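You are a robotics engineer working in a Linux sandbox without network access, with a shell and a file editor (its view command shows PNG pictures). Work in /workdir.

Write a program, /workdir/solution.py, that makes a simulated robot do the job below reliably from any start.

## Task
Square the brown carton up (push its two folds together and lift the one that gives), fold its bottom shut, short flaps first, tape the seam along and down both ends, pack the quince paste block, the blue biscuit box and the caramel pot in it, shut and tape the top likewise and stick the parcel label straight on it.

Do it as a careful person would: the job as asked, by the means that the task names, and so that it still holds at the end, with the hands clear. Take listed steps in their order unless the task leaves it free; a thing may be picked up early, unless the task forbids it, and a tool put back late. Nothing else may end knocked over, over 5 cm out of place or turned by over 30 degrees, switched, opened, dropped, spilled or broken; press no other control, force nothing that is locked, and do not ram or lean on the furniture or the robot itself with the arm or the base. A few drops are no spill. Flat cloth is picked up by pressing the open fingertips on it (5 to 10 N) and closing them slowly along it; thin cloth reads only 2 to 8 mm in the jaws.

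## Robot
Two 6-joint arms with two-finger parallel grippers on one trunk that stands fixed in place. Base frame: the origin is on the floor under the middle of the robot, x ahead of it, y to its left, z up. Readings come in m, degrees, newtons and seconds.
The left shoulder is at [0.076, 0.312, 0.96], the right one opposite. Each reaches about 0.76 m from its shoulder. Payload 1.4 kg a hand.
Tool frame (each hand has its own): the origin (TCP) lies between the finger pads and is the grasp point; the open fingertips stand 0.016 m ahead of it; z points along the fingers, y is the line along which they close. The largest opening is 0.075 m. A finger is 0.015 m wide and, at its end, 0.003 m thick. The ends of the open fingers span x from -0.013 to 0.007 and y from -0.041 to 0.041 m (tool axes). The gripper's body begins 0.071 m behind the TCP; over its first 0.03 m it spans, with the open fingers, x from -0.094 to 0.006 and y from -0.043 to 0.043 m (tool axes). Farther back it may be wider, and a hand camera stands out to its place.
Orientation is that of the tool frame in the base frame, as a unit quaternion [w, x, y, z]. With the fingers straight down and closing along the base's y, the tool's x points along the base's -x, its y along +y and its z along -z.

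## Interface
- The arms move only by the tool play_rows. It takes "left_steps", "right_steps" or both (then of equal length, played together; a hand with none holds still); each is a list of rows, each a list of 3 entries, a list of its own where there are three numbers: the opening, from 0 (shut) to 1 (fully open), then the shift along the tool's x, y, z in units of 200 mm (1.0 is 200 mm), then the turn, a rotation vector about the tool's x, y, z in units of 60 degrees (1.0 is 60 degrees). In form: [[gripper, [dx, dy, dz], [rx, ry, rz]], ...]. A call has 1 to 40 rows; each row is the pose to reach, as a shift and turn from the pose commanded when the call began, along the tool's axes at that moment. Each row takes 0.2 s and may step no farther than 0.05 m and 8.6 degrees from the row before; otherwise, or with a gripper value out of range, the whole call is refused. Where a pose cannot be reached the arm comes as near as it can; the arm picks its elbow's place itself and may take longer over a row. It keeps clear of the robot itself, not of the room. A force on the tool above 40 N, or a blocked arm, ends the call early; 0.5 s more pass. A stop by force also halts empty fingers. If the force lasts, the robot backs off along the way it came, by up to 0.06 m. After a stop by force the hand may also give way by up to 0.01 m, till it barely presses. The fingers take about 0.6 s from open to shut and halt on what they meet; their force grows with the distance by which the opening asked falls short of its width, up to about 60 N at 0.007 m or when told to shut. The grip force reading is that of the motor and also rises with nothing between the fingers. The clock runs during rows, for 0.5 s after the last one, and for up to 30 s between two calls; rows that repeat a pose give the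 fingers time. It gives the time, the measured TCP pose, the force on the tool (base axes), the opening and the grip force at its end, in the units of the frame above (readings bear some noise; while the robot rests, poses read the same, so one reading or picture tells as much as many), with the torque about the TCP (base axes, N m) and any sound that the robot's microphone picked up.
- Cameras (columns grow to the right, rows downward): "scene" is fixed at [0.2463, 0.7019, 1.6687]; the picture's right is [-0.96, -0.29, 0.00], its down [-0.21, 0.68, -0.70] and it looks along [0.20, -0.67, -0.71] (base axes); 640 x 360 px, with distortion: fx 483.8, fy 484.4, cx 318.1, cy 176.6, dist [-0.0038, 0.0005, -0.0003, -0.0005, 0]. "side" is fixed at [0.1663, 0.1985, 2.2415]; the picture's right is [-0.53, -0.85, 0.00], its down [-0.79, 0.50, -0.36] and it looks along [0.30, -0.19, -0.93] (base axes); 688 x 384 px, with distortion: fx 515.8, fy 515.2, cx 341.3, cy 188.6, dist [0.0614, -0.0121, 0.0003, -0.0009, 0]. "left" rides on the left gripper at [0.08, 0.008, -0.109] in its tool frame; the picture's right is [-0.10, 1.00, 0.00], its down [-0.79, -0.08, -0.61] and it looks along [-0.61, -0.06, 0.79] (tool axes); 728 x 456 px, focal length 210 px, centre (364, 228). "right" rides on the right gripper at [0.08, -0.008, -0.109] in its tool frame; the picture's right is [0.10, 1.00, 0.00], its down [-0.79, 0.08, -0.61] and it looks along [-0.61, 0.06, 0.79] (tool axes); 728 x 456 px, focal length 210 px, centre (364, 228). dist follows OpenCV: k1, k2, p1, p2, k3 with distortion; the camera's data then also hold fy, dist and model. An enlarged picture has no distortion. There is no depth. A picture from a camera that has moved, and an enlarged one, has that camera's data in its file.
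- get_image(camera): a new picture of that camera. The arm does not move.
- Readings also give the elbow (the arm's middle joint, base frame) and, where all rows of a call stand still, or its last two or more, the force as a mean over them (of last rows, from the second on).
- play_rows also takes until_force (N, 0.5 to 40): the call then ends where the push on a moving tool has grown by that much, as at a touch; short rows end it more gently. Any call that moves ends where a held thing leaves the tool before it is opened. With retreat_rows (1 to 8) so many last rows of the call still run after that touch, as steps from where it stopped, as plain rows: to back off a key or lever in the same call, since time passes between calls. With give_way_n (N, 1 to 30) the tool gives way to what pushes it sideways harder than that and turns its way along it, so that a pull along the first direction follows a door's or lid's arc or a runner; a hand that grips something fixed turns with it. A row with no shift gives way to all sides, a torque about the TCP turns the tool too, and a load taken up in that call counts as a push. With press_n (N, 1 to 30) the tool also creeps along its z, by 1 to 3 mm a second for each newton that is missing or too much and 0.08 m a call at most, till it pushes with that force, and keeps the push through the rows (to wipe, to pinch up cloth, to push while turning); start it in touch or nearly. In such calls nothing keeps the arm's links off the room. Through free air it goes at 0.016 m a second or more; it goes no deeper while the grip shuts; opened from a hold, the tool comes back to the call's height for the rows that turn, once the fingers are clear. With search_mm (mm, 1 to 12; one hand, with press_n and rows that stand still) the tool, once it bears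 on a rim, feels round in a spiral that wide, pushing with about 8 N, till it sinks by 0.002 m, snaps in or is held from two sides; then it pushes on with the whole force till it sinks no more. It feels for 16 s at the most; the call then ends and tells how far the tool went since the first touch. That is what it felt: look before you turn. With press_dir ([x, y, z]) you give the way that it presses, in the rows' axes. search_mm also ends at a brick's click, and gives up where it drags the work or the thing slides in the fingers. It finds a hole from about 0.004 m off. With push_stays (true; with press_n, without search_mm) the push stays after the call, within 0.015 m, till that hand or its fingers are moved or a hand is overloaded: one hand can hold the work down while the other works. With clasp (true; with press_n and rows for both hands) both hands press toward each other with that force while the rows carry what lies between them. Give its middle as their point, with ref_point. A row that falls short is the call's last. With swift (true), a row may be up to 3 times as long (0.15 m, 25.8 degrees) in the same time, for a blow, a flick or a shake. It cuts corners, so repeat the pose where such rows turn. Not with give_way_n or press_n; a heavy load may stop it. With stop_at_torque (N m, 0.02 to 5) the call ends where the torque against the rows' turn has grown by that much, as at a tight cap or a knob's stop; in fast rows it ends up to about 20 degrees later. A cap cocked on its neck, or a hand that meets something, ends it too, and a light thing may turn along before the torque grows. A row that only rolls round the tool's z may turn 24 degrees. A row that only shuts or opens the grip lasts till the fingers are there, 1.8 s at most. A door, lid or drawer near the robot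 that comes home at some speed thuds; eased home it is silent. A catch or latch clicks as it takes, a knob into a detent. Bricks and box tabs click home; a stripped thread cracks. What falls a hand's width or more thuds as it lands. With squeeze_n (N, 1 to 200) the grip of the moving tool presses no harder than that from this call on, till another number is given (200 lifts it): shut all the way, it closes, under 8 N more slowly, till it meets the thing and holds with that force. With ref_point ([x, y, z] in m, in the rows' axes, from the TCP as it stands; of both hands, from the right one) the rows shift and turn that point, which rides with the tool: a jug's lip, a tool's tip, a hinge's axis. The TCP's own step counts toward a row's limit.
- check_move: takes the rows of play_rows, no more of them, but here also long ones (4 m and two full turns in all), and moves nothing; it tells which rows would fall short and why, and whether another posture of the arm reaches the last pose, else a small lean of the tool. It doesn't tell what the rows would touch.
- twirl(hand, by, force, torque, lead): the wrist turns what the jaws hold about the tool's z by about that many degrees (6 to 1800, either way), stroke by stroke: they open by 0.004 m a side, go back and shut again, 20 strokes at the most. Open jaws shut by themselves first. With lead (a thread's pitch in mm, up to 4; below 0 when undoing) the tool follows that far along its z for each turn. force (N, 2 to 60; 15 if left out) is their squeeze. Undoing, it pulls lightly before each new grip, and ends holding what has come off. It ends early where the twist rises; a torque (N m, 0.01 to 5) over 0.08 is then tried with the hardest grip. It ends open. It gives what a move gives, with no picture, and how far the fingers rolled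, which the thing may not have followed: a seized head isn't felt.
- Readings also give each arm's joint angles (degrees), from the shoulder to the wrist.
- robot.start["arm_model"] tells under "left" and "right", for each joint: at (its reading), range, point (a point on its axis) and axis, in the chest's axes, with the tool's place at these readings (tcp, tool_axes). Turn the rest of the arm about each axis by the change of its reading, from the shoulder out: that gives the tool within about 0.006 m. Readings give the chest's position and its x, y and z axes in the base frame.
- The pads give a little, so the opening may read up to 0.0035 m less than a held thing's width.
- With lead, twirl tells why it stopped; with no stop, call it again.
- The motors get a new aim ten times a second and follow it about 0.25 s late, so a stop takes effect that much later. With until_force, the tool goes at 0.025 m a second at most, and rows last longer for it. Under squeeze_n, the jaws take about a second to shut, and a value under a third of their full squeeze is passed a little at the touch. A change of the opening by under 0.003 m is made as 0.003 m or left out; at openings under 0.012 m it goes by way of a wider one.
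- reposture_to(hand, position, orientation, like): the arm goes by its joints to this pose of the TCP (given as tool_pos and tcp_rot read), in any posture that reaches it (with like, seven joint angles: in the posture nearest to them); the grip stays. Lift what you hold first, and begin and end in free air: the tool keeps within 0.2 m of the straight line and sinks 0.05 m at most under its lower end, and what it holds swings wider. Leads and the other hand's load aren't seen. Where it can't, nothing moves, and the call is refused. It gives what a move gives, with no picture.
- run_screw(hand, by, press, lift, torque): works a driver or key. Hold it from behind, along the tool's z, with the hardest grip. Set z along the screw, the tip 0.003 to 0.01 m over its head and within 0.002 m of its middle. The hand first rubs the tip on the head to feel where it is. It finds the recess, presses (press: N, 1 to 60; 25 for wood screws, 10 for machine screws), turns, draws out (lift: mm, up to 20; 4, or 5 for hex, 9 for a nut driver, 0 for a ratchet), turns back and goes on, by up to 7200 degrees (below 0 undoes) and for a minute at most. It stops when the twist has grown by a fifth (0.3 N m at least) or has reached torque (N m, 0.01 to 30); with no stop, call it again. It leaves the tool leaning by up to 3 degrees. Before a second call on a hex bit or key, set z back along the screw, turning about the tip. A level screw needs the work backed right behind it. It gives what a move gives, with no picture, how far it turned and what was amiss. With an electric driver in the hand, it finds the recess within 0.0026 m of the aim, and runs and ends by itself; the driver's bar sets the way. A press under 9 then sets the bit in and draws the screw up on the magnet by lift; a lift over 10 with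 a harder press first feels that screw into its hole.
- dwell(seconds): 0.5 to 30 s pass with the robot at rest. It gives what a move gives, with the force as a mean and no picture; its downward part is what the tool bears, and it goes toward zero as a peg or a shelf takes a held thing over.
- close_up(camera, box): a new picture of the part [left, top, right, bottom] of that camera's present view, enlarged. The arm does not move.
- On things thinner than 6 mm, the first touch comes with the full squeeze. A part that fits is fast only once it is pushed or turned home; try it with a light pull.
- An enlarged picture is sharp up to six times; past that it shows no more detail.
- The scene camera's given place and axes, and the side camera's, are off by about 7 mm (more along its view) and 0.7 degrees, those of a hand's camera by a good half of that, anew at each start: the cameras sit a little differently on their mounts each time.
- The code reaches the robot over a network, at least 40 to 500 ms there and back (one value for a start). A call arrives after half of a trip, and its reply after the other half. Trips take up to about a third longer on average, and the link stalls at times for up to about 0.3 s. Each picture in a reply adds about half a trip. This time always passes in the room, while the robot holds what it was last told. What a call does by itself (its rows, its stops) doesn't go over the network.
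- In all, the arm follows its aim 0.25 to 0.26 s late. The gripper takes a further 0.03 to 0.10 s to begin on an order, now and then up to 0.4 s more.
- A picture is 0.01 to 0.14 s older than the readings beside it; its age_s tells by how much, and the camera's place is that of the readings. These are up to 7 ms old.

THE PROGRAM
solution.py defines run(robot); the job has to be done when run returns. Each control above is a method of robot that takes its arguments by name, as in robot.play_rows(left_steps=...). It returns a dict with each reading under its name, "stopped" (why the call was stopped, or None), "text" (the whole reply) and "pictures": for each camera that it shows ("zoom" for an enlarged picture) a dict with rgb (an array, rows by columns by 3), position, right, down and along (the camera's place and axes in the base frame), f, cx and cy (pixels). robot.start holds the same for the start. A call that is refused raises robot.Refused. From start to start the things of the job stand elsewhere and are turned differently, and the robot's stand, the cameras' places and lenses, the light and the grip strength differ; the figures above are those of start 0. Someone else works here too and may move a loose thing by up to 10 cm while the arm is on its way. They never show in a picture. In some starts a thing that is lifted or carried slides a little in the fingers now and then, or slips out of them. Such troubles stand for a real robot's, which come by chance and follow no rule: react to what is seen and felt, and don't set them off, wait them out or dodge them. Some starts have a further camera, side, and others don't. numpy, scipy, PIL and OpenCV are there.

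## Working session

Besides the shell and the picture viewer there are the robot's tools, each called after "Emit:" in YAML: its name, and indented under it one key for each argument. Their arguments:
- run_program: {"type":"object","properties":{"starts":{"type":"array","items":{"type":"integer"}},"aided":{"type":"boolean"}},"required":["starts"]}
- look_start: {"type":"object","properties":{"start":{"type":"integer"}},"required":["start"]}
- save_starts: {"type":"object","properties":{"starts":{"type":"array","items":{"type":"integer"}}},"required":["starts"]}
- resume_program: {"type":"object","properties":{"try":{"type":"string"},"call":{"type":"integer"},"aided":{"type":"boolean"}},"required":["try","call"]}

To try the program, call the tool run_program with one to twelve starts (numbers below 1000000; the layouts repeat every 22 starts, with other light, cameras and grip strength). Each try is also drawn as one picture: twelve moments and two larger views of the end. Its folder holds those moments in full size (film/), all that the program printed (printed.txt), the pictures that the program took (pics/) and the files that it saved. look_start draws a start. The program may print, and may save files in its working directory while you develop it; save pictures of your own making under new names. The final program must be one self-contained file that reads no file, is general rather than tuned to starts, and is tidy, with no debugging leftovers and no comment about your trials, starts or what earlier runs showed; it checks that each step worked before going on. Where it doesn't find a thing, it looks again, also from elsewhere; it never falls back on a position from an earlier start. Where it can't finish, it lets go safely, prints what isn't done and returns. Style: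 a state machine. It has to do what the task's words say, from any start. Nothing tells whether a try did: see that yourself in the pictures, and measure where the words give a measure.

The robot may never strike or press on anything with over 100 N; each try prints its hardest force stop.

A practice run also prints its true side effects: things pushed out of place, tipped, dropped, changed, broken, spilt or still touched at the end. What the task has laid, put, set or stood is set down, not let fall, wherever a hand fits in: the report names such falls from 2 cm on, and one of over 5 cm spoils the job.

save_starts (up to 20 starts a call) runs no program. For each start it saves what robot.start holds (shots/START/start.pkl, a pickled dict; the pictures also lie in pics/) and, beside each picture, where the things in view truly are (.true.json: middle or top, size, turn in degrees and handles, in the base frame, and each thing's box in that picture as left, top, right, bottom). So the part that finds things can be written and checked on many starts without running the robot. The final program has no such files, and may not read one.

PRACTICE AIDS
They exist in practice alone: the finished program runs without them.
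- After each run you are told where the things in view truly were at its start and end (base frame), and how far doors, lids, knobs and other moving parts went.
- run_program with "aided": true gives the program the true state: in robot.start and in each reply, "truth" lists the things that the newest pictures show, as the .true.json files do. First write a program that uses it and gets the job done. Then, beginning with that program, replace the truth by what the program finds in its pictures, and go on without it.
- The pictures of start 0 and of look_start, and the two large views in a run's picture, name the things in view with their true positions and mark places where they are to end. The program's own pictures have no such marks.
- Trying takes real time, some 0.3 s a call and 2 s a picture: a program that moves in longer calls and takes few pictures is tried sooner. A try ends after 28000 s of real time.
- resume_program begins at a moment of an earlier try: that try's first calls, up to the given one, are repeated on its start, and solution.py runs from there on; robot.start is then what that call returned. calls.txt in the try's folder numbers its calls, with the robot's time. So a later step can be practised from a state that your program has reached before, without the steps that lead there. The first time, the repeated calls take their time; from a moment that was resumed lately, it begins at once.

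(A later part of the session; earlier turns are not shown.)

```bash
cd /workdir/src; wc -l ?_*.py; cat z_job.py
```

```text
   229 a_geometry.py
   232 b_rig.py
   166 c_models.py
   188 d_vision.py
    89 e_survey.py
   142 f_scene.py
   336 g_goods.py
   137 h_square.py
   186 i_flaps.py
   210 j_tape.py
   125 k_pack.py
    96 l_label.py
   194 z_job.py
  2330 total


# ================================================================ the job


MILESTONES = ("squared", "bottom taped", *PACKING, "top taped", "labelled")
WITH_GOODS = ("clear", "bring", "pack", "recover")


class Job:
    """The state machine. A working state does one step; "inspect" then looks at the carton and names the next state."""

    def __init__(self, robot):
        self.rig = Rig(robot)
        self.scene = Scene(self.rig)
        self.done, self.spot = [], None
        self.tries = collections.Counter()

    def work(self, state="survey"):
        while state != "finished" and self.tried(state) < (50 if state == "inspect" else 6):
            self.tries[state, len(self.done)] += 1
            try:
                state = getattr(self, state)() or "inspect"
            except (Trouble, self.rig.robot.Refused) as trouble:
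                print(f"{state}: {trouble}")
                self.let_go()
                state = "survey" if state == "survey" else "recover" if state in WITH_GOODS else "inspect"
        missing = [f"{step} packed" if step in GOODS else step for step in MILESTONES if step not in self.done]
        print("The job is done." if state == "finished" else f"Given up at '{state}'. Not done: {', '.join(missing)}.")

    def tried(self, state):
        return self.tries[state, len(self.done)]

    def at_spot(self, state):
        """This state, or first the one that brings the folded carton to the spot for it."""
        return state if near(self.scene.box, self.spot, 0.027, 8) or self.tried("shove") > self.tried(state) + 1 else "shove"

    def reach(self, milestone):
        if milestone not in self.done:
            self.done.append(milestone)

    def let_go(self):
        """Takes both hands off the work; what they carry goes back to its place."""
        rig = self.rig
        rig.wait(1)
        for h in reversed(HANDS):
            put_back = self.scene.put_back[h] if rig.opening(h) > 0.015 else None
            here = rig.tool(h)
            try:
                rig.cmd[h] = rig.order(h, here) if put_back else here
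                rig.sync(h)
                if put_back:
                    rig.move(h, rig.order(h, shifted(here, max(0.03, 1.0 - here[2, 3]) * Z)), step=0.015)
                    put_back()
                else:
                    rig.jaws(**{h: min(0.075, rig.opening(h) + 0.015)})
                    back = shifted(here @ pose(-0.06 * Z), 0.02 * Z)
                    rig.move(h, rig.eased(h, back), rig.eased(h, shifted(back, max(0.0, 1.02 - back[2, 3]) * Z)), step=0.015)
            except (Trouble, rig.robot.Refused) as trouble:
                print(f"letting go: {trouble}")
            self.scene.put_back[h] = rig.load[h] = None

    # ---- states that look

    def survey(self):
        self.scene.survey(POSTURES)
        self.scene.home()
        for name in (*GOODS, GUN, LABEL):
            if name not in self.scene.places:
                self.scene.seek(name)
        return "clear"

    def inspect(self):
        scene = self.scene
        views = scene.find_carton()
        if scene.box is None:
            if not all(out_of_way(scene, name, scene.places[name]) for name in GOODS):
                return "clear"
            if 83 < scene.tube[3] < 98:
                return "stand"
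            return "square" if near(scene.tube, opening_spot(scene), 0.025, 8) else "drag"
        self.reach("squared")
        end = "bottom" if scene.legs else "top"
        if scene.box[6] > 41:
            if f"{end} taped" not in self.done:
                if not (self.tried("tape") and taped(scene, views)):
                    return self.at_spot("tape")
                self.reach(f"{end} taped")
            if scene.gun_home is not None:
                return "return_gun"
            if scene.legs:
                return "turn"
            if not label_on_top(scene, views):
                self.spot = labelling_spot(scene)
                return self.at_spot("label")
            return "finished" if "labelled" in self.done else "smooth"
        if scene.box[4] > 41:
            return "second_flap"
        if not near(scene.box, packing_spot(scene), 0.025, 10):
            return "place"
        if not scene.legs and self.unpacked():
            if "flared" not in self.done:
                return "flare"
            name = self.unpacked()[0]
            return "bring" if name in scene.places and not ready(scene, name, scene.places[name]) else "pack"
        barred = not scene.legs or max(scene.box[[4, 6]]) > 5 or self.tried("first_flaps")
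        if barred and not half_folded(scene) and self.tried("spread") <= self.tried("first_flaps"):
            return "spread"
        return "first_flaps"

    def recover(self):
        """Finds the goods again. One that is gone from the table after the hand was over the open carton has fallen in."""
        scene = self.scene
        over_carton = not scene.legs and norm(self.rig.tool("left")[:2, 3] - scene.box[:2]) < 0.2
        for name in self.unpacked():
            try:
                scene.seek(name, ON_SIDE.get(name, name))
            except Trouble:
                if not over_carton or name != self.unpacked()[0]:
                    raise
                scene.places.pop(name, None)
        for name, look in ON_SIDE.items():
            if look in scene.places:
                lay_flat(scene, name)
                return "recover"
        return "inspect"

    # ---- states that work

    def clear(self):
        clear_table(self.scene)

    def drag(self):
        drag_flat(self.scene)

    def square(self):
        square_up(self.scene)

    def stand(self):
        stand_up(self.scene)

    def place(self):
        shift_open_carton(self.scene, packing_spot(self.scene))

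    def spread(self):
        spread_long_flaps(self.scene)

    def flare(self):
        flare_short_flaps(self.scene)
        self.reach("flared")

    def first_flaps(self):
        fold_first_flaps(self.scene)

    def second_flap(self):
        self.spot = taping_spot(self.scene)
        carry_by_flap(self.scene, self.spot, flap_pinch(self.scene.box[6]))
        fold_second_long_flap(self.scene)

    def shove(self):
        shove(self.scene, self.spot)

    def tape(self):
        tape_seam(self.scene)

    def return_gun(self):
        gun = Gun(self.scene)
        gun.fetch()
        gun.put_back()

    def turn(self):
        turn_over(self.scene)

    def unpacked(self):
        return [name for name in PACKING if name not in self.done]

    def bring(self):
        make_ready(self.scene, self.unpacked()[0])

    def pack(self):
        name = self.unpacked()[0]
        pack(self.scene, name)
        self.reach(name)

    def label(self):
        stick_label(self.scene)

    def smooth(self):
        smooth_label(self.scene)
        self.reach("labelled")


def run(robot):
    Job(robot).work()
```

```bash
cd /workdir/src; cat b_rig.py
```

```text
# ================================================================ moving the arms


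class Rig:
    """Both arms, moved by the poses that the hands truly have in the base frame."""

    def __init__(self, robot):
        self.robot, self.now, self.heard = robot, {}, []
        self.note(robot.start)
        self.cameras = list(robot.start["pictures"])
        self.offset = {h: np.zeros(6) for h in HANDS}           # true joint angles less their readings
        self.shift = {h: np.zeros(3) for h in HANDS}            # true places of the arms' feet less the given ones
        self.mount = {c: np.eye(4) for c in self.cameras}       # corrections of the cameras' places
        self.sent = {h: self.read_pose(h) for h in HANDS}       # the commanded pose, as the robot has it
        self.cmd = dict(self.sent)                              # the same, as a true pose
        self.width = {h: min(0.075, self.opening(h)) for h in HANDS}
        self.load = {h: None for h in HANDS}
        self.astray = set(HANDS)
        self.table_tones = {c: [] for c in self.cameras}

    # ---- readings

    def note(self, reply):
        self.now.update({k: v for k, v in reply.items() if k != "pictures"})
        self.heard += re.findall(r"rip|snap|thud", " ".join(re.findall(r"heard.*", reply["text"])))
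        return reply

    def joints(self, hand):
        return np.delete(self.now[hand + "_joint angles"], 2)

    def opening(self, hand):
        return self.now[hand + "_opening"]

    def read_pose(self, hand):
        return pose(self.now[hand + "_tool_pos"], forward(hand, self.joints(hand))[:3, :3])

    def hand_at(self, hand, true_angles):
        points, _, T = chain(hand, true_angles)
        arm, shift = points[3] - points[1], self.shift[hand]
        return shifted(T, shift - np.interp(norm(arm), STRETCHED, FADING) * (shift @ unit(arm)) * unit(arm))

    def true_pose(self, hand, q):
        return self.hand_at(hand, q + self.offset[hand] + sag(hand, q))

    def tool(self, hand):
        """Where the hand truly is."""
        q = self.joints(hand)
        strain = np.clip(inverse(hand, self.sent[hand]) - q, -30, 30)
        return self.true_pose(hand, q - strain * GEAR_GIVE / MOTOR_GIVE)

    # ---- from true poses to commands

    def motors(self, hand, T):
        q = inverse(hand, T, self.shift[hand])
        return q - self.offset[hand] - sag(hand, q)

    def room(self, hand, T):
        """Degrees left to the nearest joint limit."""
        q = self.motors(hand, T)
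        return float(np.minimum(q - LIMITS[:, 0], LIMITS[:, 1] - q).min())

    def eased(self, hand, T, point=TIP, margin=3.0):
        """The reachable pose that has the point where T has it and is turned least from T."""
        if self.room(hand, T) >= margin:
            return T
        low, high, goal = LIMITS[:, 0] + margin, LIMITS[:, 1] - margin, apply(T, point)
        start = np.clip(self.motors(hand, T), low + 0.1, high - 0.1)
        error = self.offset[hand] + sag(hand, start)

        def misfit(q):
            S = self.hand_at(hand, q + error)
            return np.r_[3000 * (apply(S, point) - goal), 40 * (S - T)[:3, :3].ravel()]
        return self.true_pose(hand, least_squares(misfit, start, bounds=(low, high), xtol=1e-4, ftol=1e-5).x)

    def comfort(self, hand, *poses):
        """The least room at these poses; below three degrees it falls with the turn that makes a pose reachable."""
        return min(max(self.room(hand, T), 3 - 3 * angle_between(T, self.eased(hand, T))) for T in poses)

    def order(self, hand, T, force=None, point=TIP, margin=3.0):
        """The command that makes the soft arm rest at T, bearing its load, while its point pushes with this force."""
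        T = self.eased(hand, T, point, margin)
        loads = [l for l in (self.load[hand], None if force is None else (force, point)) if l is not None]
        if not loads:
            return T
        q = self.motors(hand, T)
        bend = (MOTOR_GIVE + GEAR_GIVE) * sum(levers(hand, q + self.offset[hand], p) @ f for f, p in loads)
        q = q + bend / max(1, abs(bend[1:4].sum()) / MOST_BEND)
        return self.true_pose(hand, np.clip(q, LIMITS[:, 0] + 1, LIMITS[:, 1] - 1))

    def command(self, hand, T):
        return forward(hand, self.motors(hand, self.eased(hand, T, margin=0.5)))

    # ---- moves

    def play(self, paths, widths=None, carrying=False, **options):
        """Plays a list of poses for each hand, one a row; a stop, a shortfall or the loss of what is carried is trouble."""
        count = max(len(p) for p in paths.values())
        plan = []
        for i in range(count):
            row = {}
            for h, path in paths.items():
                T = path[min(i, len(path) - 1)]
                w = (widths or {}).get(h, self.width[h])
                row[h] = (T, self.command(h, T), w if np.isscalar(w) else w[min(i, len(w) - 1)])
            plan.append(row)
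        while plan:
            plan = self.within_steps(plan)
            part = plan[:40]
            rows = {h + "_steps": [self.row(h, *row[h][1:]) for row in part] for h in paths}
            reply = self.note(self.robot.play_rows(**rows, **options))
            stop = reply["stopped"]
            short = [h for h in paths if any(k.startswith(h + " hand out of reach") for k in reply)]
            last = re.search(r"(?:stopped in|arm can:) row (\d+)", reply["text"])
            done = min(int(last.group(1)), len(part)) if last else len(part)
            for h in paths:
                self.cmd[h], self.sent[h], self.width[h] = part[done - 1][h]
                if stop or h in short:
                    self.sent[h] = self.read_pose(h)
                    self.cmd[h] = self.true_pose(h, self.joints(h))
                    self.astray.add(h)
            if short:
                raise Trouble(f"the {short[0]} hand can't get there")
            if stop and (carrying or "left the tool" not in reply["text"]):
                raise Trouble(stop)
            plan = plan[done - 1 if stop and last else done:]

    def within_steps(self, plan):
        """Adds rows where a step would be too long."""
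        at, out = {h: (self.cmd[h], self.sent[h]) for h in plan[0]}, []
        for row in plan:
            n = self.steps({h: at[h][1] for h in row}, {h: row[h][1] for h in row}, 0.049, 8.4)
            out += [{h: (blend(at[h][0], T, k / n), blend(at[h][1], S, k / n), w) for h, (T, S, w) in row.items()} for k in range(1, n)]
            out.append(row)
            at = row
        return out

    def row(self, hand, S, width):
        D = inv(self.sent[hand]) @ S
        return [float(np.clip(width / 0.075, 0, 1)), (D[:3, 3] / 0.2).tolist(), (rotvec(D[:3, :3]) / 60).tolist()]

    @staticmethod
    def steps(at, to, step, turn):
        return max(1, math.ceil(max(max(norm(to[h][:3, 3] - at[h][:3, 3]) / step, angle_between(at[h], to[h]) / turn) for h in to)))

    def go(self, *stages, step=0.03, turn=7.0, widths=None, **options):
        """Moves in straight lines through stages, each {hand: pose}, with "width": {hand: w} to work the jaws along."""
        hands = [h for h in HANDS if any(h in stage for stage in stages)]
        at, width = {h: self.cmd[h] for h in hands}, {h: (widths or {}).get(h, self.width[h]) for h in hands}
        paths, jaws = {h: [] for h in hands}, {h: [] for h in hands}
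        for stage in stages:
            to = {h: stage.get(h, at[h]) for h in hands}
            n = self.steps(at, to, step, turn)
            for h in hands:
                w = stage.get("width", {}).get(h, width[h])
                paths[h] += [blend(at[h], to[h], k / n) for k in range(1, n + 1)]
                jaws[h] += list(np.linspace(width[h], w, n + 1)[1:])
                width[h] = w
            at = to
        self.play(paths, jaws, **options)

    def move(self, hand, *poses, width=None, **options):
        self.go(*({hand: T} for T in poses), widths=None if width is None else {hand: width}, **options)

    def swing(self, hand, targets, step=0.04, turn=7.5):
        """Rows that go by the joints from the commanded pose through the targets."""
        path, a = [], self.motors(hand, self.cmd[hand])
        for B in targets:
            b, share = self.motors(hand, self.eased(hand, B, margin=0.5)), np.linspace(0, 1, 21)
            fine = [self.true_pose(hand, a + (b - a) * s) for s in share]
            cost = np.cumsum([0] + [max(norm(P[:3, 3] - Q[:3, 3]) / step, angle_between(P, Q) / turn) for P, Q in zip(fine, fine[1:])])
            marks = np.linspace(0, cost[-1], max(1, math.ceil(cost[-1])) + 1)[1:]
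            path += [self.true_pose(hand, a + (b - a) * s) for s in np.interp(marks, cost, share)]
            a = b
        return path

    def travel(self, widths=None, carrying=False, **ways):
        """Moves the named hands through free air, by their joints, to a pose or through a list of them."""
        for h in self.astray & set(ways):
            self.sync(h)
        self.play({h: self.swing(h, w if isinstance(w, list) else [w]) for h, w in ways.items()}, widths, carrying)

    def sync(self, hand):
        """An absolute move to where the hand is meant to be, after which the commanded pose is known again."""
        q = np.clip(self.motors(hand, self.cmd[hand]), LIMITS[:, 0] + 2, LIMITS[:, 1] - 2)
        S = forward(hand, q)
        x, y, z, w = Rotation.from_matrix(S[:3, :3]).as_quat()
        try:
            self.note(self.robot.reposture_to(hand=hand, position=S[:3, 3].tolist(), orientation=[w, x, y, z], like=np.insert(q, 2, 0).tolist()))
        except self.robot.Refused:
            return
        self.sent[hand], self.cmd[hand] = S, self.true_pose(hand, q)
        self.astray.discard(hand)

    def settle(self, point=TIP, within=0.002, **goals):
        """Adds to the command what the joints' friction has left undone."""
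        for _ in range(3):
            off = {h: apply(T, point) - apply(self.tool(h), point) for h, T in goals.items()}
            stage = {h: shifted(self.cmd[h], d) for h, d in off.items() if within < norm(d) < 0.025}
            if not stage:
                break
            self.go(stage)

    def jaws(self, squeeze=None, rows=2, **widths):
        self.play({h: [self.cmd[h]] * rows for h in widths}, widths, **({"squeeze_n": squeeze} if squeeze else {}))

    def wait(self, seconds):
        self.note(self.robot.dwell(seconds=seconds))

    # ---- pictures

    def view(self, reply, camera, name):
        view = View(reply["pictures"][name], camera)
        if camera in HANDS:
            view.joints = self.joints(camera)
            view.seat = inv(forward(camera, view.joints)) @ view.T
        view.T = (self.tool(camera) if camera in HANDS else np.eye(4)) @ self.mount[camera] @ view.seat
        if name == camera and len(self.table_tones[camera]) < 9:
            self.table_tones[camera].append(table_tone(view.rgb))
        view.colours = colours_of(view.rgb, np.median(self.table_tones[camera], axis=0))
        return view

    def look(self, camera):
        return self.view(self.note(self.robot.get_image(camera=camera)), camera, camera)

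    def zoom(self, whole, point, radius):
        """An enlarged picture of the part of a view that shows a ball."""
        height, width = whole.colours.shape
        half = min(0.5, radius / norm(point - whole.T[:3, 3]) * whole.f[1] / height) * vec(width, height)
        middle = np.clip(whole.project(point), half, vec(width, height) - half)
        reply = self.robot.close_up(camera=whole.camera, box=[*(middle - half).tolist(), *(middle + half).tolist()])
        return self.view(self.note(reply), whole.camera, "zoom")
```

```bash
cd /workdir/src; cat f_scene.py; cat g_goods.py
```

```text
# ================================================================ what is known of the table

HOME = {"left": vec(-8, -20, 109, 57, 63, -14), "right": vec(-24, -24, 104, 63, 58, -30)}
UPRIGHT, ONE_FOLDED, FOLDED, SHUT = (0, 0, 0, 0), (50, 86, 0, 86), (50, 86, 50, 86), (90, 90, 90, 90)


def near(place, spot, distance, degrees):
    return norm(place[:2] - spot[:2]) < distance and abs(wrap(place[2] - spot[2])) < degrees


class Scene:
    """The places of the things and the carton's state, as last seen."""

    def __init__(self, rig):
        self.rig, self.places, self.overview, self.edges = rig, {}, None, None
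        self.tube = None                      # the lying carton: x, y, yaw, corner
        self.box, self.legs = None, True      # the standing one: x, y, heading, corner, four flaps
        self.gun_home = None                  # where the gun belongs, while it is away
        self.put_back = dict.fromkeys(HANDS)  # for a hand that carries something, what sets that down again

    def survey(self, postures):
        views, self.places = calibrate(self.rig, postures)
        self.overview = next(view for view in views if view.camera == "scene")
        flat = self.places.pop(FLAT)
        self.tube = vec(flat[0], flat[1], wrap(flat[2], 180), 2.0)
        bare = cv2.morphologyEx(np.uint8(top_view(views, TABLE)[TOP] > 0.5), cv2.MORPH_OPEN, np.ones((5, 5)))
        _, parts, sizes, _ = cv2.connectedComponentsWithStats(bare)
        cells = GRID[parts == 1 + np.argmax(sizes[1:, cv2.CC_STAT_AREA])]
        self.edges = cv2.convexHull(cells.astype(np.float32))

    def support(self, point):
        """How far a point lies inside the table's edge."""
        return cv2.pointPolygonTest(self.edges, (float(point[0]), float(point[1])), True)

    def home(self, *hands):
        self.rig.travel(**{h: self.rig.true_pose(h, HOME[h]) for h in hands or HANDS})

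    def views(self, point, radius, hands=HANDS):
        return [self.rig.zoom(self.overview, point, radius)] + [self.rig.look(h) for h in hands]

    # ---- loose things

    def see(self, name, views, *other_looks):
        """Updates a thing's place from the views; returns the one of its looks that fits best, or None."""
        others = {other: place for other, place in self.places.items() if other not in (name, *other_looks)}
        found = {look: find(views, look, others.values(), self.places.get(look)) for look in (name, *other_looks)}
        look = max(found, key=lambda look: found[look][1])
        if found[look][0] is None:
            return None
        self.places = {**others, look: found[look][0]}
        return look

    def confirm(self, name, hand, within=0.012):
        """Makes sure, while the hand is on its way to it, that a thing is where it was seen."""
        known = self.places[name]
        if not self.see(name, self.views(on_table(known)[:3, 3] + 0.05 * Z, 0.18, [hand])):
            self.seek(name)
        elif norm((self.places[name] - known)[:2]) < within:
            print('   confirm', name, fm((self.places[name] - known) * (1000, 1000, 1)))
            self.places[name] = known
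            return
        raise Trouble(f"the {name} has moved")

    def seek(self, name, *other_looks):
        """Looks for a thing with all cameras, from one posture after another."""
        self.home()
        views = []
        for q in [None, *POSTURES[[6, 0, 3, 5, 4]]]:
            if q is not None:
                self.rig.travel(**{h: self.rig.true_pose(h, q) for h in HANDS})
            views += [self.rig.look(camera) for camera in self.rig.cameras]
            if self.see(name, views, *other_looks):
                return self.home()
        self.home()
        raise Trouble(f"the {name} is not to be seen")

    def goods(self, but=None):
        """The goods that lie flat on the table."""
        return [name for name in GOODS if name in self.places and name != but]

    def obstacles(self, but=None):
        blocks = []
        for name, place in self.places.items():
            T, corners = on_table(place), np.concatenate(KINDS[name].bodies)
            if name == LABEL:
                T = on_table((*place[:2], wrap(place[2], 180)))
                blocks.append(block(T, (0.026, 0, 0.037), (0.122, 0.12, 0.075)))
            if name != but:
                blocks.append(block(T, (corners.min(0) + corners.max(0)) / 2, KINDS[name].size))
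        return blocks

    # ---- the carton

    def fit_carton(self, views, expected):
        """The lying tube's or the standing carton's values near the expected ones, and how well the pictures agree."""
        if len(expected) == 4:
            x, votes = fit(views, lambda x: [(lying(x), (CARDBOARD,), (TOP,))], expected, (0.025, 0.025, 9, 10), (30, 15, 8, 4, 3))
        else:
            x, votes = fit(views, lambda x: [(standing(x, self.legs), (CARDBOARD,), (TOP, WHITE))], expected,
                           (0.02, 0.02, 8, 3, 8, 8, 8, 8), (30, 15, 8, 4, 3))
        return x, agreement(votes[0])

    def carton_views(self, hands=HANDS, wider=0.0):
        if self.box is None:
            return self.views(apply(on_table(self.tube), (0, 0, 0.05)), 0.22 + wider, hands)
        return self.views(self.rim()[:3, 3] - 0.04 * Z, 0.19 + wider, hands)

    def find_carton(self):
        """Sees where the carton is and how far it is folded; returns the views."""
        known = self.tube if self.box is None else self.box
        shapes = [known] + ([vec(*known[:3], corner) for corner in (2, 45, 90)] if self.box is None else
                            [vec(*known[:4], *flaps) for flaps in (UPRIGHT, (0, 50, 0, 50), ONE_FOLDED, FOLDED, SHUT)])
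        self.home()
        views = self.carton_views()
        for attempt, posture in enumerate([None, None, *POSTURES[[8, 1, 4]]]):
            if posture is not None:
                self.rig.travel(**{h: self.rig.true_pose(h, posture) for h in HANDS})
            if attempt:
                views = self.carton_views(wider=0.13) + views[1:]
            moves = itertools.product(*[np.arange(-0.12, 0.13, 0.04)] * 2, (-25, 0, 25)) if attempt else [(0, 0, 0)]
            fits = [(*self.fit_carton(views[:3], shape + np.pad(move, (0, len(shape) - 3))), shape is known) for move in moves for shape in shapes]
            x, share = self.fit_carton(views, max(fits, key=lambda f: f[1] + 0.04 * f[2])[0])
            if share > (0.7 if attempt else 0.85):
                self.tube, self.box = (x, None) if self.box is None else (None, x)
                self.share = share, attempt
                if posture is not None:
                    self.home()
                return views
        raise Trouble("the carton is not to be seen")

    def confirm_carton(self, hands):
        """Makes sure, while these hands are on their way to it, that the carton is where it was seen."""
        known = self.tube if self.box is None else self.box
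        seen, share = self.fit_carton(self.carton_views(hands), known)
        print('   confirm', fm((seen - known)[:3] * (1000, 1000, 1)), '%.2f' % share)
        if norm((seen - known)[:2]) > 0.012 or abs(seen[2] - known[2]) > 6:
            raise Trouble("the carton has moved")

    def rim(self):
        return rim_frame(self.box, self.legs)


# ================================================================ handling the goods

PACKING_TILT = {QUINCE: 0, BISCUITS: 0, POT: -30}
CARRYING_TILTS = (-50, -42, -30, -15, 0, 15, 30)
GOODS_SQUEEZE = 12


def goods_grip(name, tilt):
    """The left hand's pose over a thing's place: it closes across the thing and leans along it."""
    return at_point((0, 0, KINDS[name].size[2] - 0.024), rot(Y, -tilt) @ aim(-Z, X))


def opening_for(thickness):
    return float(np.clip(thickness + 0.025, 0.057, 0.075))


def footprint(name):
    """A thing's outline as balls."""
    length, width, height = KINDS[name].size
    if name == POT:
        return vec((0, 0, height / 2, width / 2))
    return vec(*[(x, y, height / 2, 0.003) for x in np.linspace(-1, 1, 7) * length / 2 for y in np.linspace(-1, 1, 3) * width / 2])


def open_carton(W):
    """The carton with flared short flaps as obstacles."""
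    return [block(W, (0, 0, -0.015), (LONG + 0.01, SHORT + 0.01, HIGH + FLAP)), block(W, (0, 0, 0.045), (LONG + 0.09, SHORT, 0.04))]


def surroundings(scene, name):
    """All that a thing and the hand on it have to keep clear of."""
    flat = [block(on_table(scene.tube), (0, 0, 0), (HIGH + 2 * FLAP, LONG + SHORT, 0.02))] if scene.box is None else None
    return scene.obstacles(name) + (flat or open_carton(scene.rim()))


def grasps(rig, name, place, tilts, blocks, spare=0.0):
    """The ways to take a thing, best first, as (its frame, grip); with spare, they allow for a place that is a little off."""
    ways, hand = [], hand_balls(opening_for(KINDS[name].size[1]))
    for yaw in np.arange(0, 360, 15) if name == POT else (place[2], place[2] + 180):
        for tilt in tilts:
            S, G = on_table((*place[:2], yaw)), goods_grip(name, tilt)
            room = rig.room("left", S @ G)
            if room > 2 + 5 * spare:
                gap = min(clearance(shifted(S @ G, up * Z), hand, blocks) for up in (0, 0.02, 0.05))
                if gap > 0.003 + 0.006 * spare and clearance(S @ G, hand, [TABLE_TOP]) > 0.004:
                    ways.append((min(room, 15) + 1000 * min(gap, 0.02) - abs(tilt) / 5, S, G))
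    return [way[1:] for way in sorted(ways, key=lambda way: -way[0])]


def packing_spot(scene):
    """Where the carton stands, with its seam from right to left, to be packed and to have its short flaps folded."""
    return vec(max(0.425, 0.532 - scene.support((0.45, 0))), 0.01, 90)


def opening_spot(scene):
    """Where the flat carton has room for a hand at either fold."""
    return vec(np.clip(scene.places[LABEL][0] - 0.2, 0.42, 0.47), max(-0.11, scene.places[GUN][1] + 0.335), 0, 2)


def out_of_way(scene, name, place, margin=0.0):
    balls = footprint(name)
    return (apply(on_table(place), balls[:, :3])[:, 1] - balls[:, 3]).min() > opening_spot(scene)[1] + 0.275 + margin


def ready(scene, name, place, spare=0.0):
    """Whether a thing can be taken from there as it has to be held for packing."""
    blocks = scene.obstacles(name) + open_carton(rim_frame(packing_spot(scene), False))
    return bool(grasps(scene.rig, name, place, [PACKING_TILT[name]], blocks, spare))


def far_away(scene, name):
    return norm(scene.places[name][:2] - arm_base("left")[:2]) - 0.45


def lanes(scene, but):
    """The ways along which goods that are out of reach have to be drawn near, as obstacles."""
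    blocks = []
    for name in scene.goods(but):
        place, length = scene.places[name], far_away(scene, name)
        if length > 0 and not grasps(scene.rig, name, place, CARRYING_TILTS, []):
            way = heading(vec(*place[:2], 0) - arm_base("left"))
            blocks.append(block(on_table((*place[:2], way)), (-length / 2, 0, 0), (length + 0.06, 0.1, 0.1)))
    return blocks


def free_spots(scene, name, G):
    """Where a thing held with this grip can be set down beside the work area, best first."""
    blocks, here = surroundings(scene, name), scene.places[name]
    taken = blocks + lanes(scene, name)
    roomy = scene.support((0.5, 0.33)) > 0.03
    outward = -1 if name == POT and roomy else 1
    spots = [vec(x, y, yaw) for x in np.arange(0.28, 0.73, 0.01) for y in np.arange(0.2, 0.46, 0.015) if scene.support((x, y)) > 0.028
             for yaw in range(-90, 270, 30)]
    for spot in sorted(spots, key=lambda s: 2 * abs(s[1] - 0.33) - outward * s[0] + 0.1 * norm(s[:2] - here[:2]) + 0.08 * abs(sind(s[2]))):
        S = on_table(spot)
        if (out_of_way(scene, name, spot, 0.008) and clearance(S, footprint(name), taken) > (0.028 if roomy else 0.016)
                and scene.rig.room("left", S @ G) > 4 and clearance(S @ G, OPEN_HAND, blocks) > 0.008):
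            yield spot


def hover(scene, hand, name, choose, width):
    """Brings the open hand over a thing, following it if it has moved; returns the thing's frame and the grip."""
    rig, seen_from_afar = scene.rig, False
    for _ in range(4):
        way = choose(scene.places[name])
        if way is None:
            raise Trouble(f"the {name} can't be taken where it is")
        S, G = way
        rig.travel({hand: width}, **{hand: [rig.eased(hand, shifted(S @ G, up * Z)) for up in (0.16, 0.11)]})
        for low in (False, True):
            before = scene.places[name]
            if low:
                above = rig.eased(hand, shifted(S @ G, 0.045 * Z))
                rig.move(hand, above)
                rig.settle(**{hand: above})
            found = scene.see(name, [rig.look(hand)]) or seen_from_afar
            moved = scene.places[name] - before
            if not found or norm(moved[:2]) > 0.015 or name != POT and abs(wrap(moved[2], 180)) > 10:
                rig.move(hand, rig.eased(hand, shifted(S @ G, 0.15 * Z)))
                if not found:
                    scene.seek(name)
                    seen_from_afar = near(scene.places[name], before, 0.012, 10)
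                break
            S = on_table((*scene.places[name][:2], heading(S[:3, 0]) + (0 if name == POT else wrap(moved[2], 180))))
        else:
            return S, G
    raise Trouble(f"the {name} doesn't stay in its place")


def take(scene, hand, name, choose, thickness, squeeze):
    rig = scene.rig
    S, G = hover(scene, hand, name, choose, opening_for(thickness))
    rig.move(hand, *[rig.eased(hand, shifted(S @ G, up * Z)) for up in (0.04, 0.025)], S @ G, step=0.015)
    rig.settle(within=0.003, **{hand: S @ G})
    rig.jaws(squeeze, **{hand: 0})
    if not 0.76 * thickness < rig.opening(hand) < thickness + 0.005:
        raise Trouble(f"the {name} is not in the jaws")
    return S, G


def take_goods(scene, name, choose):
    S, G = take(scene, "left", name, choose, KINDS[name].size[1], GOODS_SQUEEZE)

    def put_back():
        scene.rig.travel(carrying=True, left=scene.rig.eased("left", shifted(S @ G, 0.2 * Z)))
        set_down(scene, name, S, G, 0.06)
    scene.put_back["left"] = put_back
    return S, G


def present_grip(rig, name, G):
    """The grip as the hand's camera shows it, since a thing may slide in the jaws."""
    kind, T = KINDS[name], rig.tool("left") @ inv(G)
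    if rig.opening("left") < kind.size[1] / 2:
        raise Trouble(f"the {name} has slipped out")
    slid, plain = best_shift(rig.look("left"), [part[0][0] for part in kind.at(np.eye(4))], T, (np.arange(-0.026, 0.027, 0.0013), (-0.001, 0, 0.001), np.arange(-0.015, 0.007, 0.003)))
    print('   grip', name[0], fm(1000 * slid), '%.2f' % plain, true_slide(rig, name, T))
    return pose(-slid * (1, 0, 1)) @ G if plain > 0.4 else G


def lower(scene, name, E, G, lift):
    """Lowers a thing from so high over the place E till it stands; returns the hand's pose."""
    rig = scene.rig
    P = E @ present_grip(rig, name, G)
    rig.move("left", *[rig.eased("left", shifted(P, up * Z)) for up in (lift, 0.015)], step=0.015, carrying=True)
    rig.settle(left=shifted(P, 0.015 * Z))
    rig.move("left", shifted(rig.cmd["left"], -0.018 * Z), step=0.01)
    scene.put_back["left"] = None
    scene.places[name] = vec(*E[:2, 3], heading(E[:3, 0]))
    return P


def set_down(scene, name, E, G, lift):
    rig, P = scene.rig, lower(scene, name, E, G, lift)
    rig.jaws(left=0.075)
    rig.move("left", *[rig.eased("left", shifted(P, up * Z)) for up in (0.04, 0.12)])
    if not scene.see(name, [rig.look("left")]):
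        scene.seek(name)


def carrying_way(scene, name, S, E, G):
    """A thing's frames from S to E and how high to lift it: low, round the other things, or else over them."""
    rig, blocks, shift = scene.rig, surroundings(scene, name), (E - S)[:3, 3]
    roll = rig.motors("left", E @ G)[5] - rig.motors("left", S @ G)[5]
    turn = roll + wrap(heading(E[:3, 0]) - heading(S[:3, 0]) - roll)
    ways = [[shifted(S, s * shift + bow * sind(180 * s) * toward(heading(shift) + 90)) @ placed(0, 0, 0, s * turn) for s in np.linspace(0, 1, 13)]
            for bow in sorted(np.linspace(-0.18, 0.18, 13), key=abs)]
    for way in ways:
        if all(scene.support(T[:2, 3]) > 0.02 and clearance(T, footprint(name), blocks) > 0.014
               and clearance(shifted(T @ G, 0.015 * Z), OPEN_HAND, blocks) > 0.005 and rig.room("left", T @ G) > 0 for T in way[1:]):
            return way, 0.02
    return ways[0], 0.07


def carry(scene, name, suits):
    """Takes a thing and carries it over the best free spot that suits(spot, its frame, grip).

    Returns the spot's frame, the grip and the height, or None if there is no such way."""
    rig, plan = scene.rig, {}

    def choose(place):
        for S, G in grasps(rig, name, place, CARRYING_TILTS, surroundings(scene, name))[:6]:
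            plan["spot"] = next((spot for spot in free_spots(scene, name, G) if suits(spot, S, G)), None)
            if plan["spot"] is not None:
                return S, G
        return None
    if choose(scene.places[name]) is None:
        return None
    S, G = take_goods(scene, name, choose)
    way, lift = carrying_way(scene, name, S, on_table(plan["spot"]), G)
    print('   carry', name[0], fm(plan["spot"] * (1000, 1000, 1)), lift)
    rig.move("left", *[rig.eased("left", shifted(T @ G, lift * Z)) for T in way], carrying=True)
    return way[-1], G, lift


def set_aside(scene, name, for_packing):
    """Sets a thing beside the work area; tells whether it had a way to do so."""
    held = carry(scene, name, lambda spot, S, G: not for_packing or ready(scene, name, spot, 1))
    if held:
        set_down(scene, name, *held)
    return bool(held)


def white_side(scene, look):
    """The way that the white face of a box on its side looks."""
    T, (_, thick, high) = on_table(scene.places[look]), KINDS[look].size
    view = max(scene.views(T[:3, 3], 0.1, ["left"]), key=lambda view: abs(unit((view.T - T)[:3, 3]) @ T[:3, 1]))
    side = np.sign((view.T - T)[:3, 3] @ T[:3, 1])
    patch = apply(T, [[(x, side * thick / 2, 0.8 * high) for x in np.linspace(-0.03, 0.03, 15)]])
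    return side * T[:3, 1] * (1 if among(colour_at(view, view.project(patch)), (WHITE, CARDBOARD)).mean() > 0.4 else -1)


def lay_flat(scene, name):
    """Tips a box that has fallen on its side back over its lower edge, where there is room for that."""
    rig, look = scene.rig, ON_SIDE[name]
    blocks, white, (_, thick, high) = surroundings(scene, look), white_side(scene, look), KINDS[look].size
    plan = {}

    def suits(spot, S, G, up):
        E, sense = on_table(spot), -np.sign(up @ S[:3, 1])
        plan["tips"] = [E @ turned(inv(E), X, -sense * a, sense * thick / 2 * Y) for a in (15, 30, 44, 58)]
        flat, last = E @ pose(sense * (thick + high) / 2 * Y), plan["tips"][-1] @ E @ G
        return (scene.support(flat[:2, 3]) > 0.04 and clearance(flat, footprint(name), blocks) > 0.02
                and rig.room("left", last) > 3 and clearance(last, hand_balls(thick + 0.01), blocks + [TABLE_TOP]) > 0.004)
    held = carry(scene, look, lambda *way: suits(*way, white)) or carry(scene, look, lambda *way: suits(*way, -white))
    if not held:
        raise Trouble(f"the {name} can't be laid flat")
    P = lower(scene, look, *held)
    rig.move("left", *[tip @ P for tip in plan["tips"]], turn=5)
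    P = plan["tips"][-1] @ P
    P = shifted(P, 0.012 * np.sign(P[2, 1]) * P[:3, 1])
    back = P @ pose(-0.06 * Z)
    rig.jaws(left=thick + 0.008)
    rig.go({"left": P, "width": {"left": thick + 0.032}}, step=0.004)
    rig.move("left", rig.eased("left", back), rig.eased("left", shifted(back, 0.12 * Z)), step=0.012)
    scene.seek(name, look)


def hooks(name, place):
    """Ways to get the fingers' straight edge behind a thing, best first: over its far edge, else round a far corner.

    Each is the hand's pose, the force with which it bears on the thing, and the shift that it gives it."""
    length, width, height = KINDS[name].size
    top, corners = vec(*place[:2], TABLE + height), apply(on_table(place), KINDS[name].bodies[0])
    way = heading(top - arm_base("left"))
    askew = wrap(place[2] - way, 180)
    edge = width / 2 if name == POT else 1 / max(abs(2 * cosd(askew) / length), abs(2 * sind(askew) / width))
    for pitch in range(54, 23 if name == POT else 29, -2):
        yield at_point(top + edge * toward(way), aim(toward(way, pitch), -Z), STRAIGHT_EDGE - 0.015 * Z), -3 * Z, -0.09 * toward(way)
    sense = math.copysign(1, askew)
    for swing in sense * np.arange(40, -5, -1):
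        across = toward(way + swing + 90 * sense)
        corner = vec(*corners[np.argmin(corners @ across), :2], TABLE + 0.026)
        yield at_point(corner, aim(toward(way + swing, 19), across - 0.25 * Z), STRAIGHT_EDGE - 0.006 * Z), across, 0.04 * across - 0.005 * toward(way)


def draw_near(scene, name):
    """Draws a thing that is too far to be taken toward the left shoulder."""
    rig, place, blocks = scene.rig, scene.places[name], scene.obstacles(name) + [TABLE_TOP]
    for T, force, shift in hooks(name, place):
        if rig.room("left", T) > 3 and min(clearance(shifted(T, s * shift), hand_balls(0.014), blocks) for s in (0, 0.5, 1)) > 0.008:
            break
    else:
        raise Trouble(f"the {name} is out of reach")
    print('   draw', fm(T[:3, 2], 2), fm(T[:3, 1], 2))
    off = -0.014 * unit(force)
    rig.travel({"left": 0.014 if force[2] else 0}, left=[rig.eased("left", shifted(T, off + up * Z)) for up in (0.13, 0.04)])
    scene.confirm(name, "left", 0.025)
    rig.move("left", shifted(T, off), *[rig.order("left", shifted(T, s * shift), force) for s in np.linspace(0, 1, 4)], step=0.006)
    rig.move("left", *[rig.eased("left", shifted(T, shift + off + up * Z)) for up in (0, 0.1)], step=0.015)
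    scene.places[name] = place + shift
    for other in scene.goods():
        if norm(scene.places[other][:2] - scene.places[name][:2]) < 0.13:
            scene.seek(other)


def bring_near(scene, name):
    """Draws a thing nearer, or first sets aside what is in its way."""
    for other in scene.goods(name):
        in_lane = clearance(on_table(scene.places[other]), footprint(other), lanes(scene, other)) < 0.012
        if in_lane and (set_aside(scene, other, True) or set_aside(scene, other, False)):
            return
    draw_near(scene, name)


def make_ready(scene, name):
    """Brings a thing toward a place from where it can be packed, or else moves its nearest neighbour."""
    if set_aside(scene, name, True):
        return
    if far_away(scene, name) > 0:
        return bring_near(scene, name)
    nearest = sorted(scene.goods(), key=lambda other: norm(scene.places[other][:2] - scene.places[name][:2]))
    if not any(set_aside(scene, other, False) for other in nearest):
        raise Trouble(f"the {name} can't be taken where it is")


def clear_table(scene):
    """Sets the goods beside the work area; where there is room, so that they can be taken for packing."""
    for _ in range(16):
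        todo = sorted(GOODS, key=lambda name: -scene.places[name][1])
        waiting = [name for name in todo if not out_of_way(scene, name, scene.places[name])]
        if not waiting:
            for name in todo:
                if not ready(scene, name, scene.places[name]):
                    set_aside(scene, name, True)
            return
        if any(set_aside(scene, name, True) for name in waiting) or any(set_aside(scene, name, False) for name in waiting):
            continue
        far = max(waiting, key=lambda name: far_away(scene, name))
        if far_away(scene, far) > 0:
            bring_near(scene, far)
        elif not any(set_aside(scene, name, False) for name in todo[::-1] if name not in waiting):
            break
    raise Trouble("the goods are still in the way")
```

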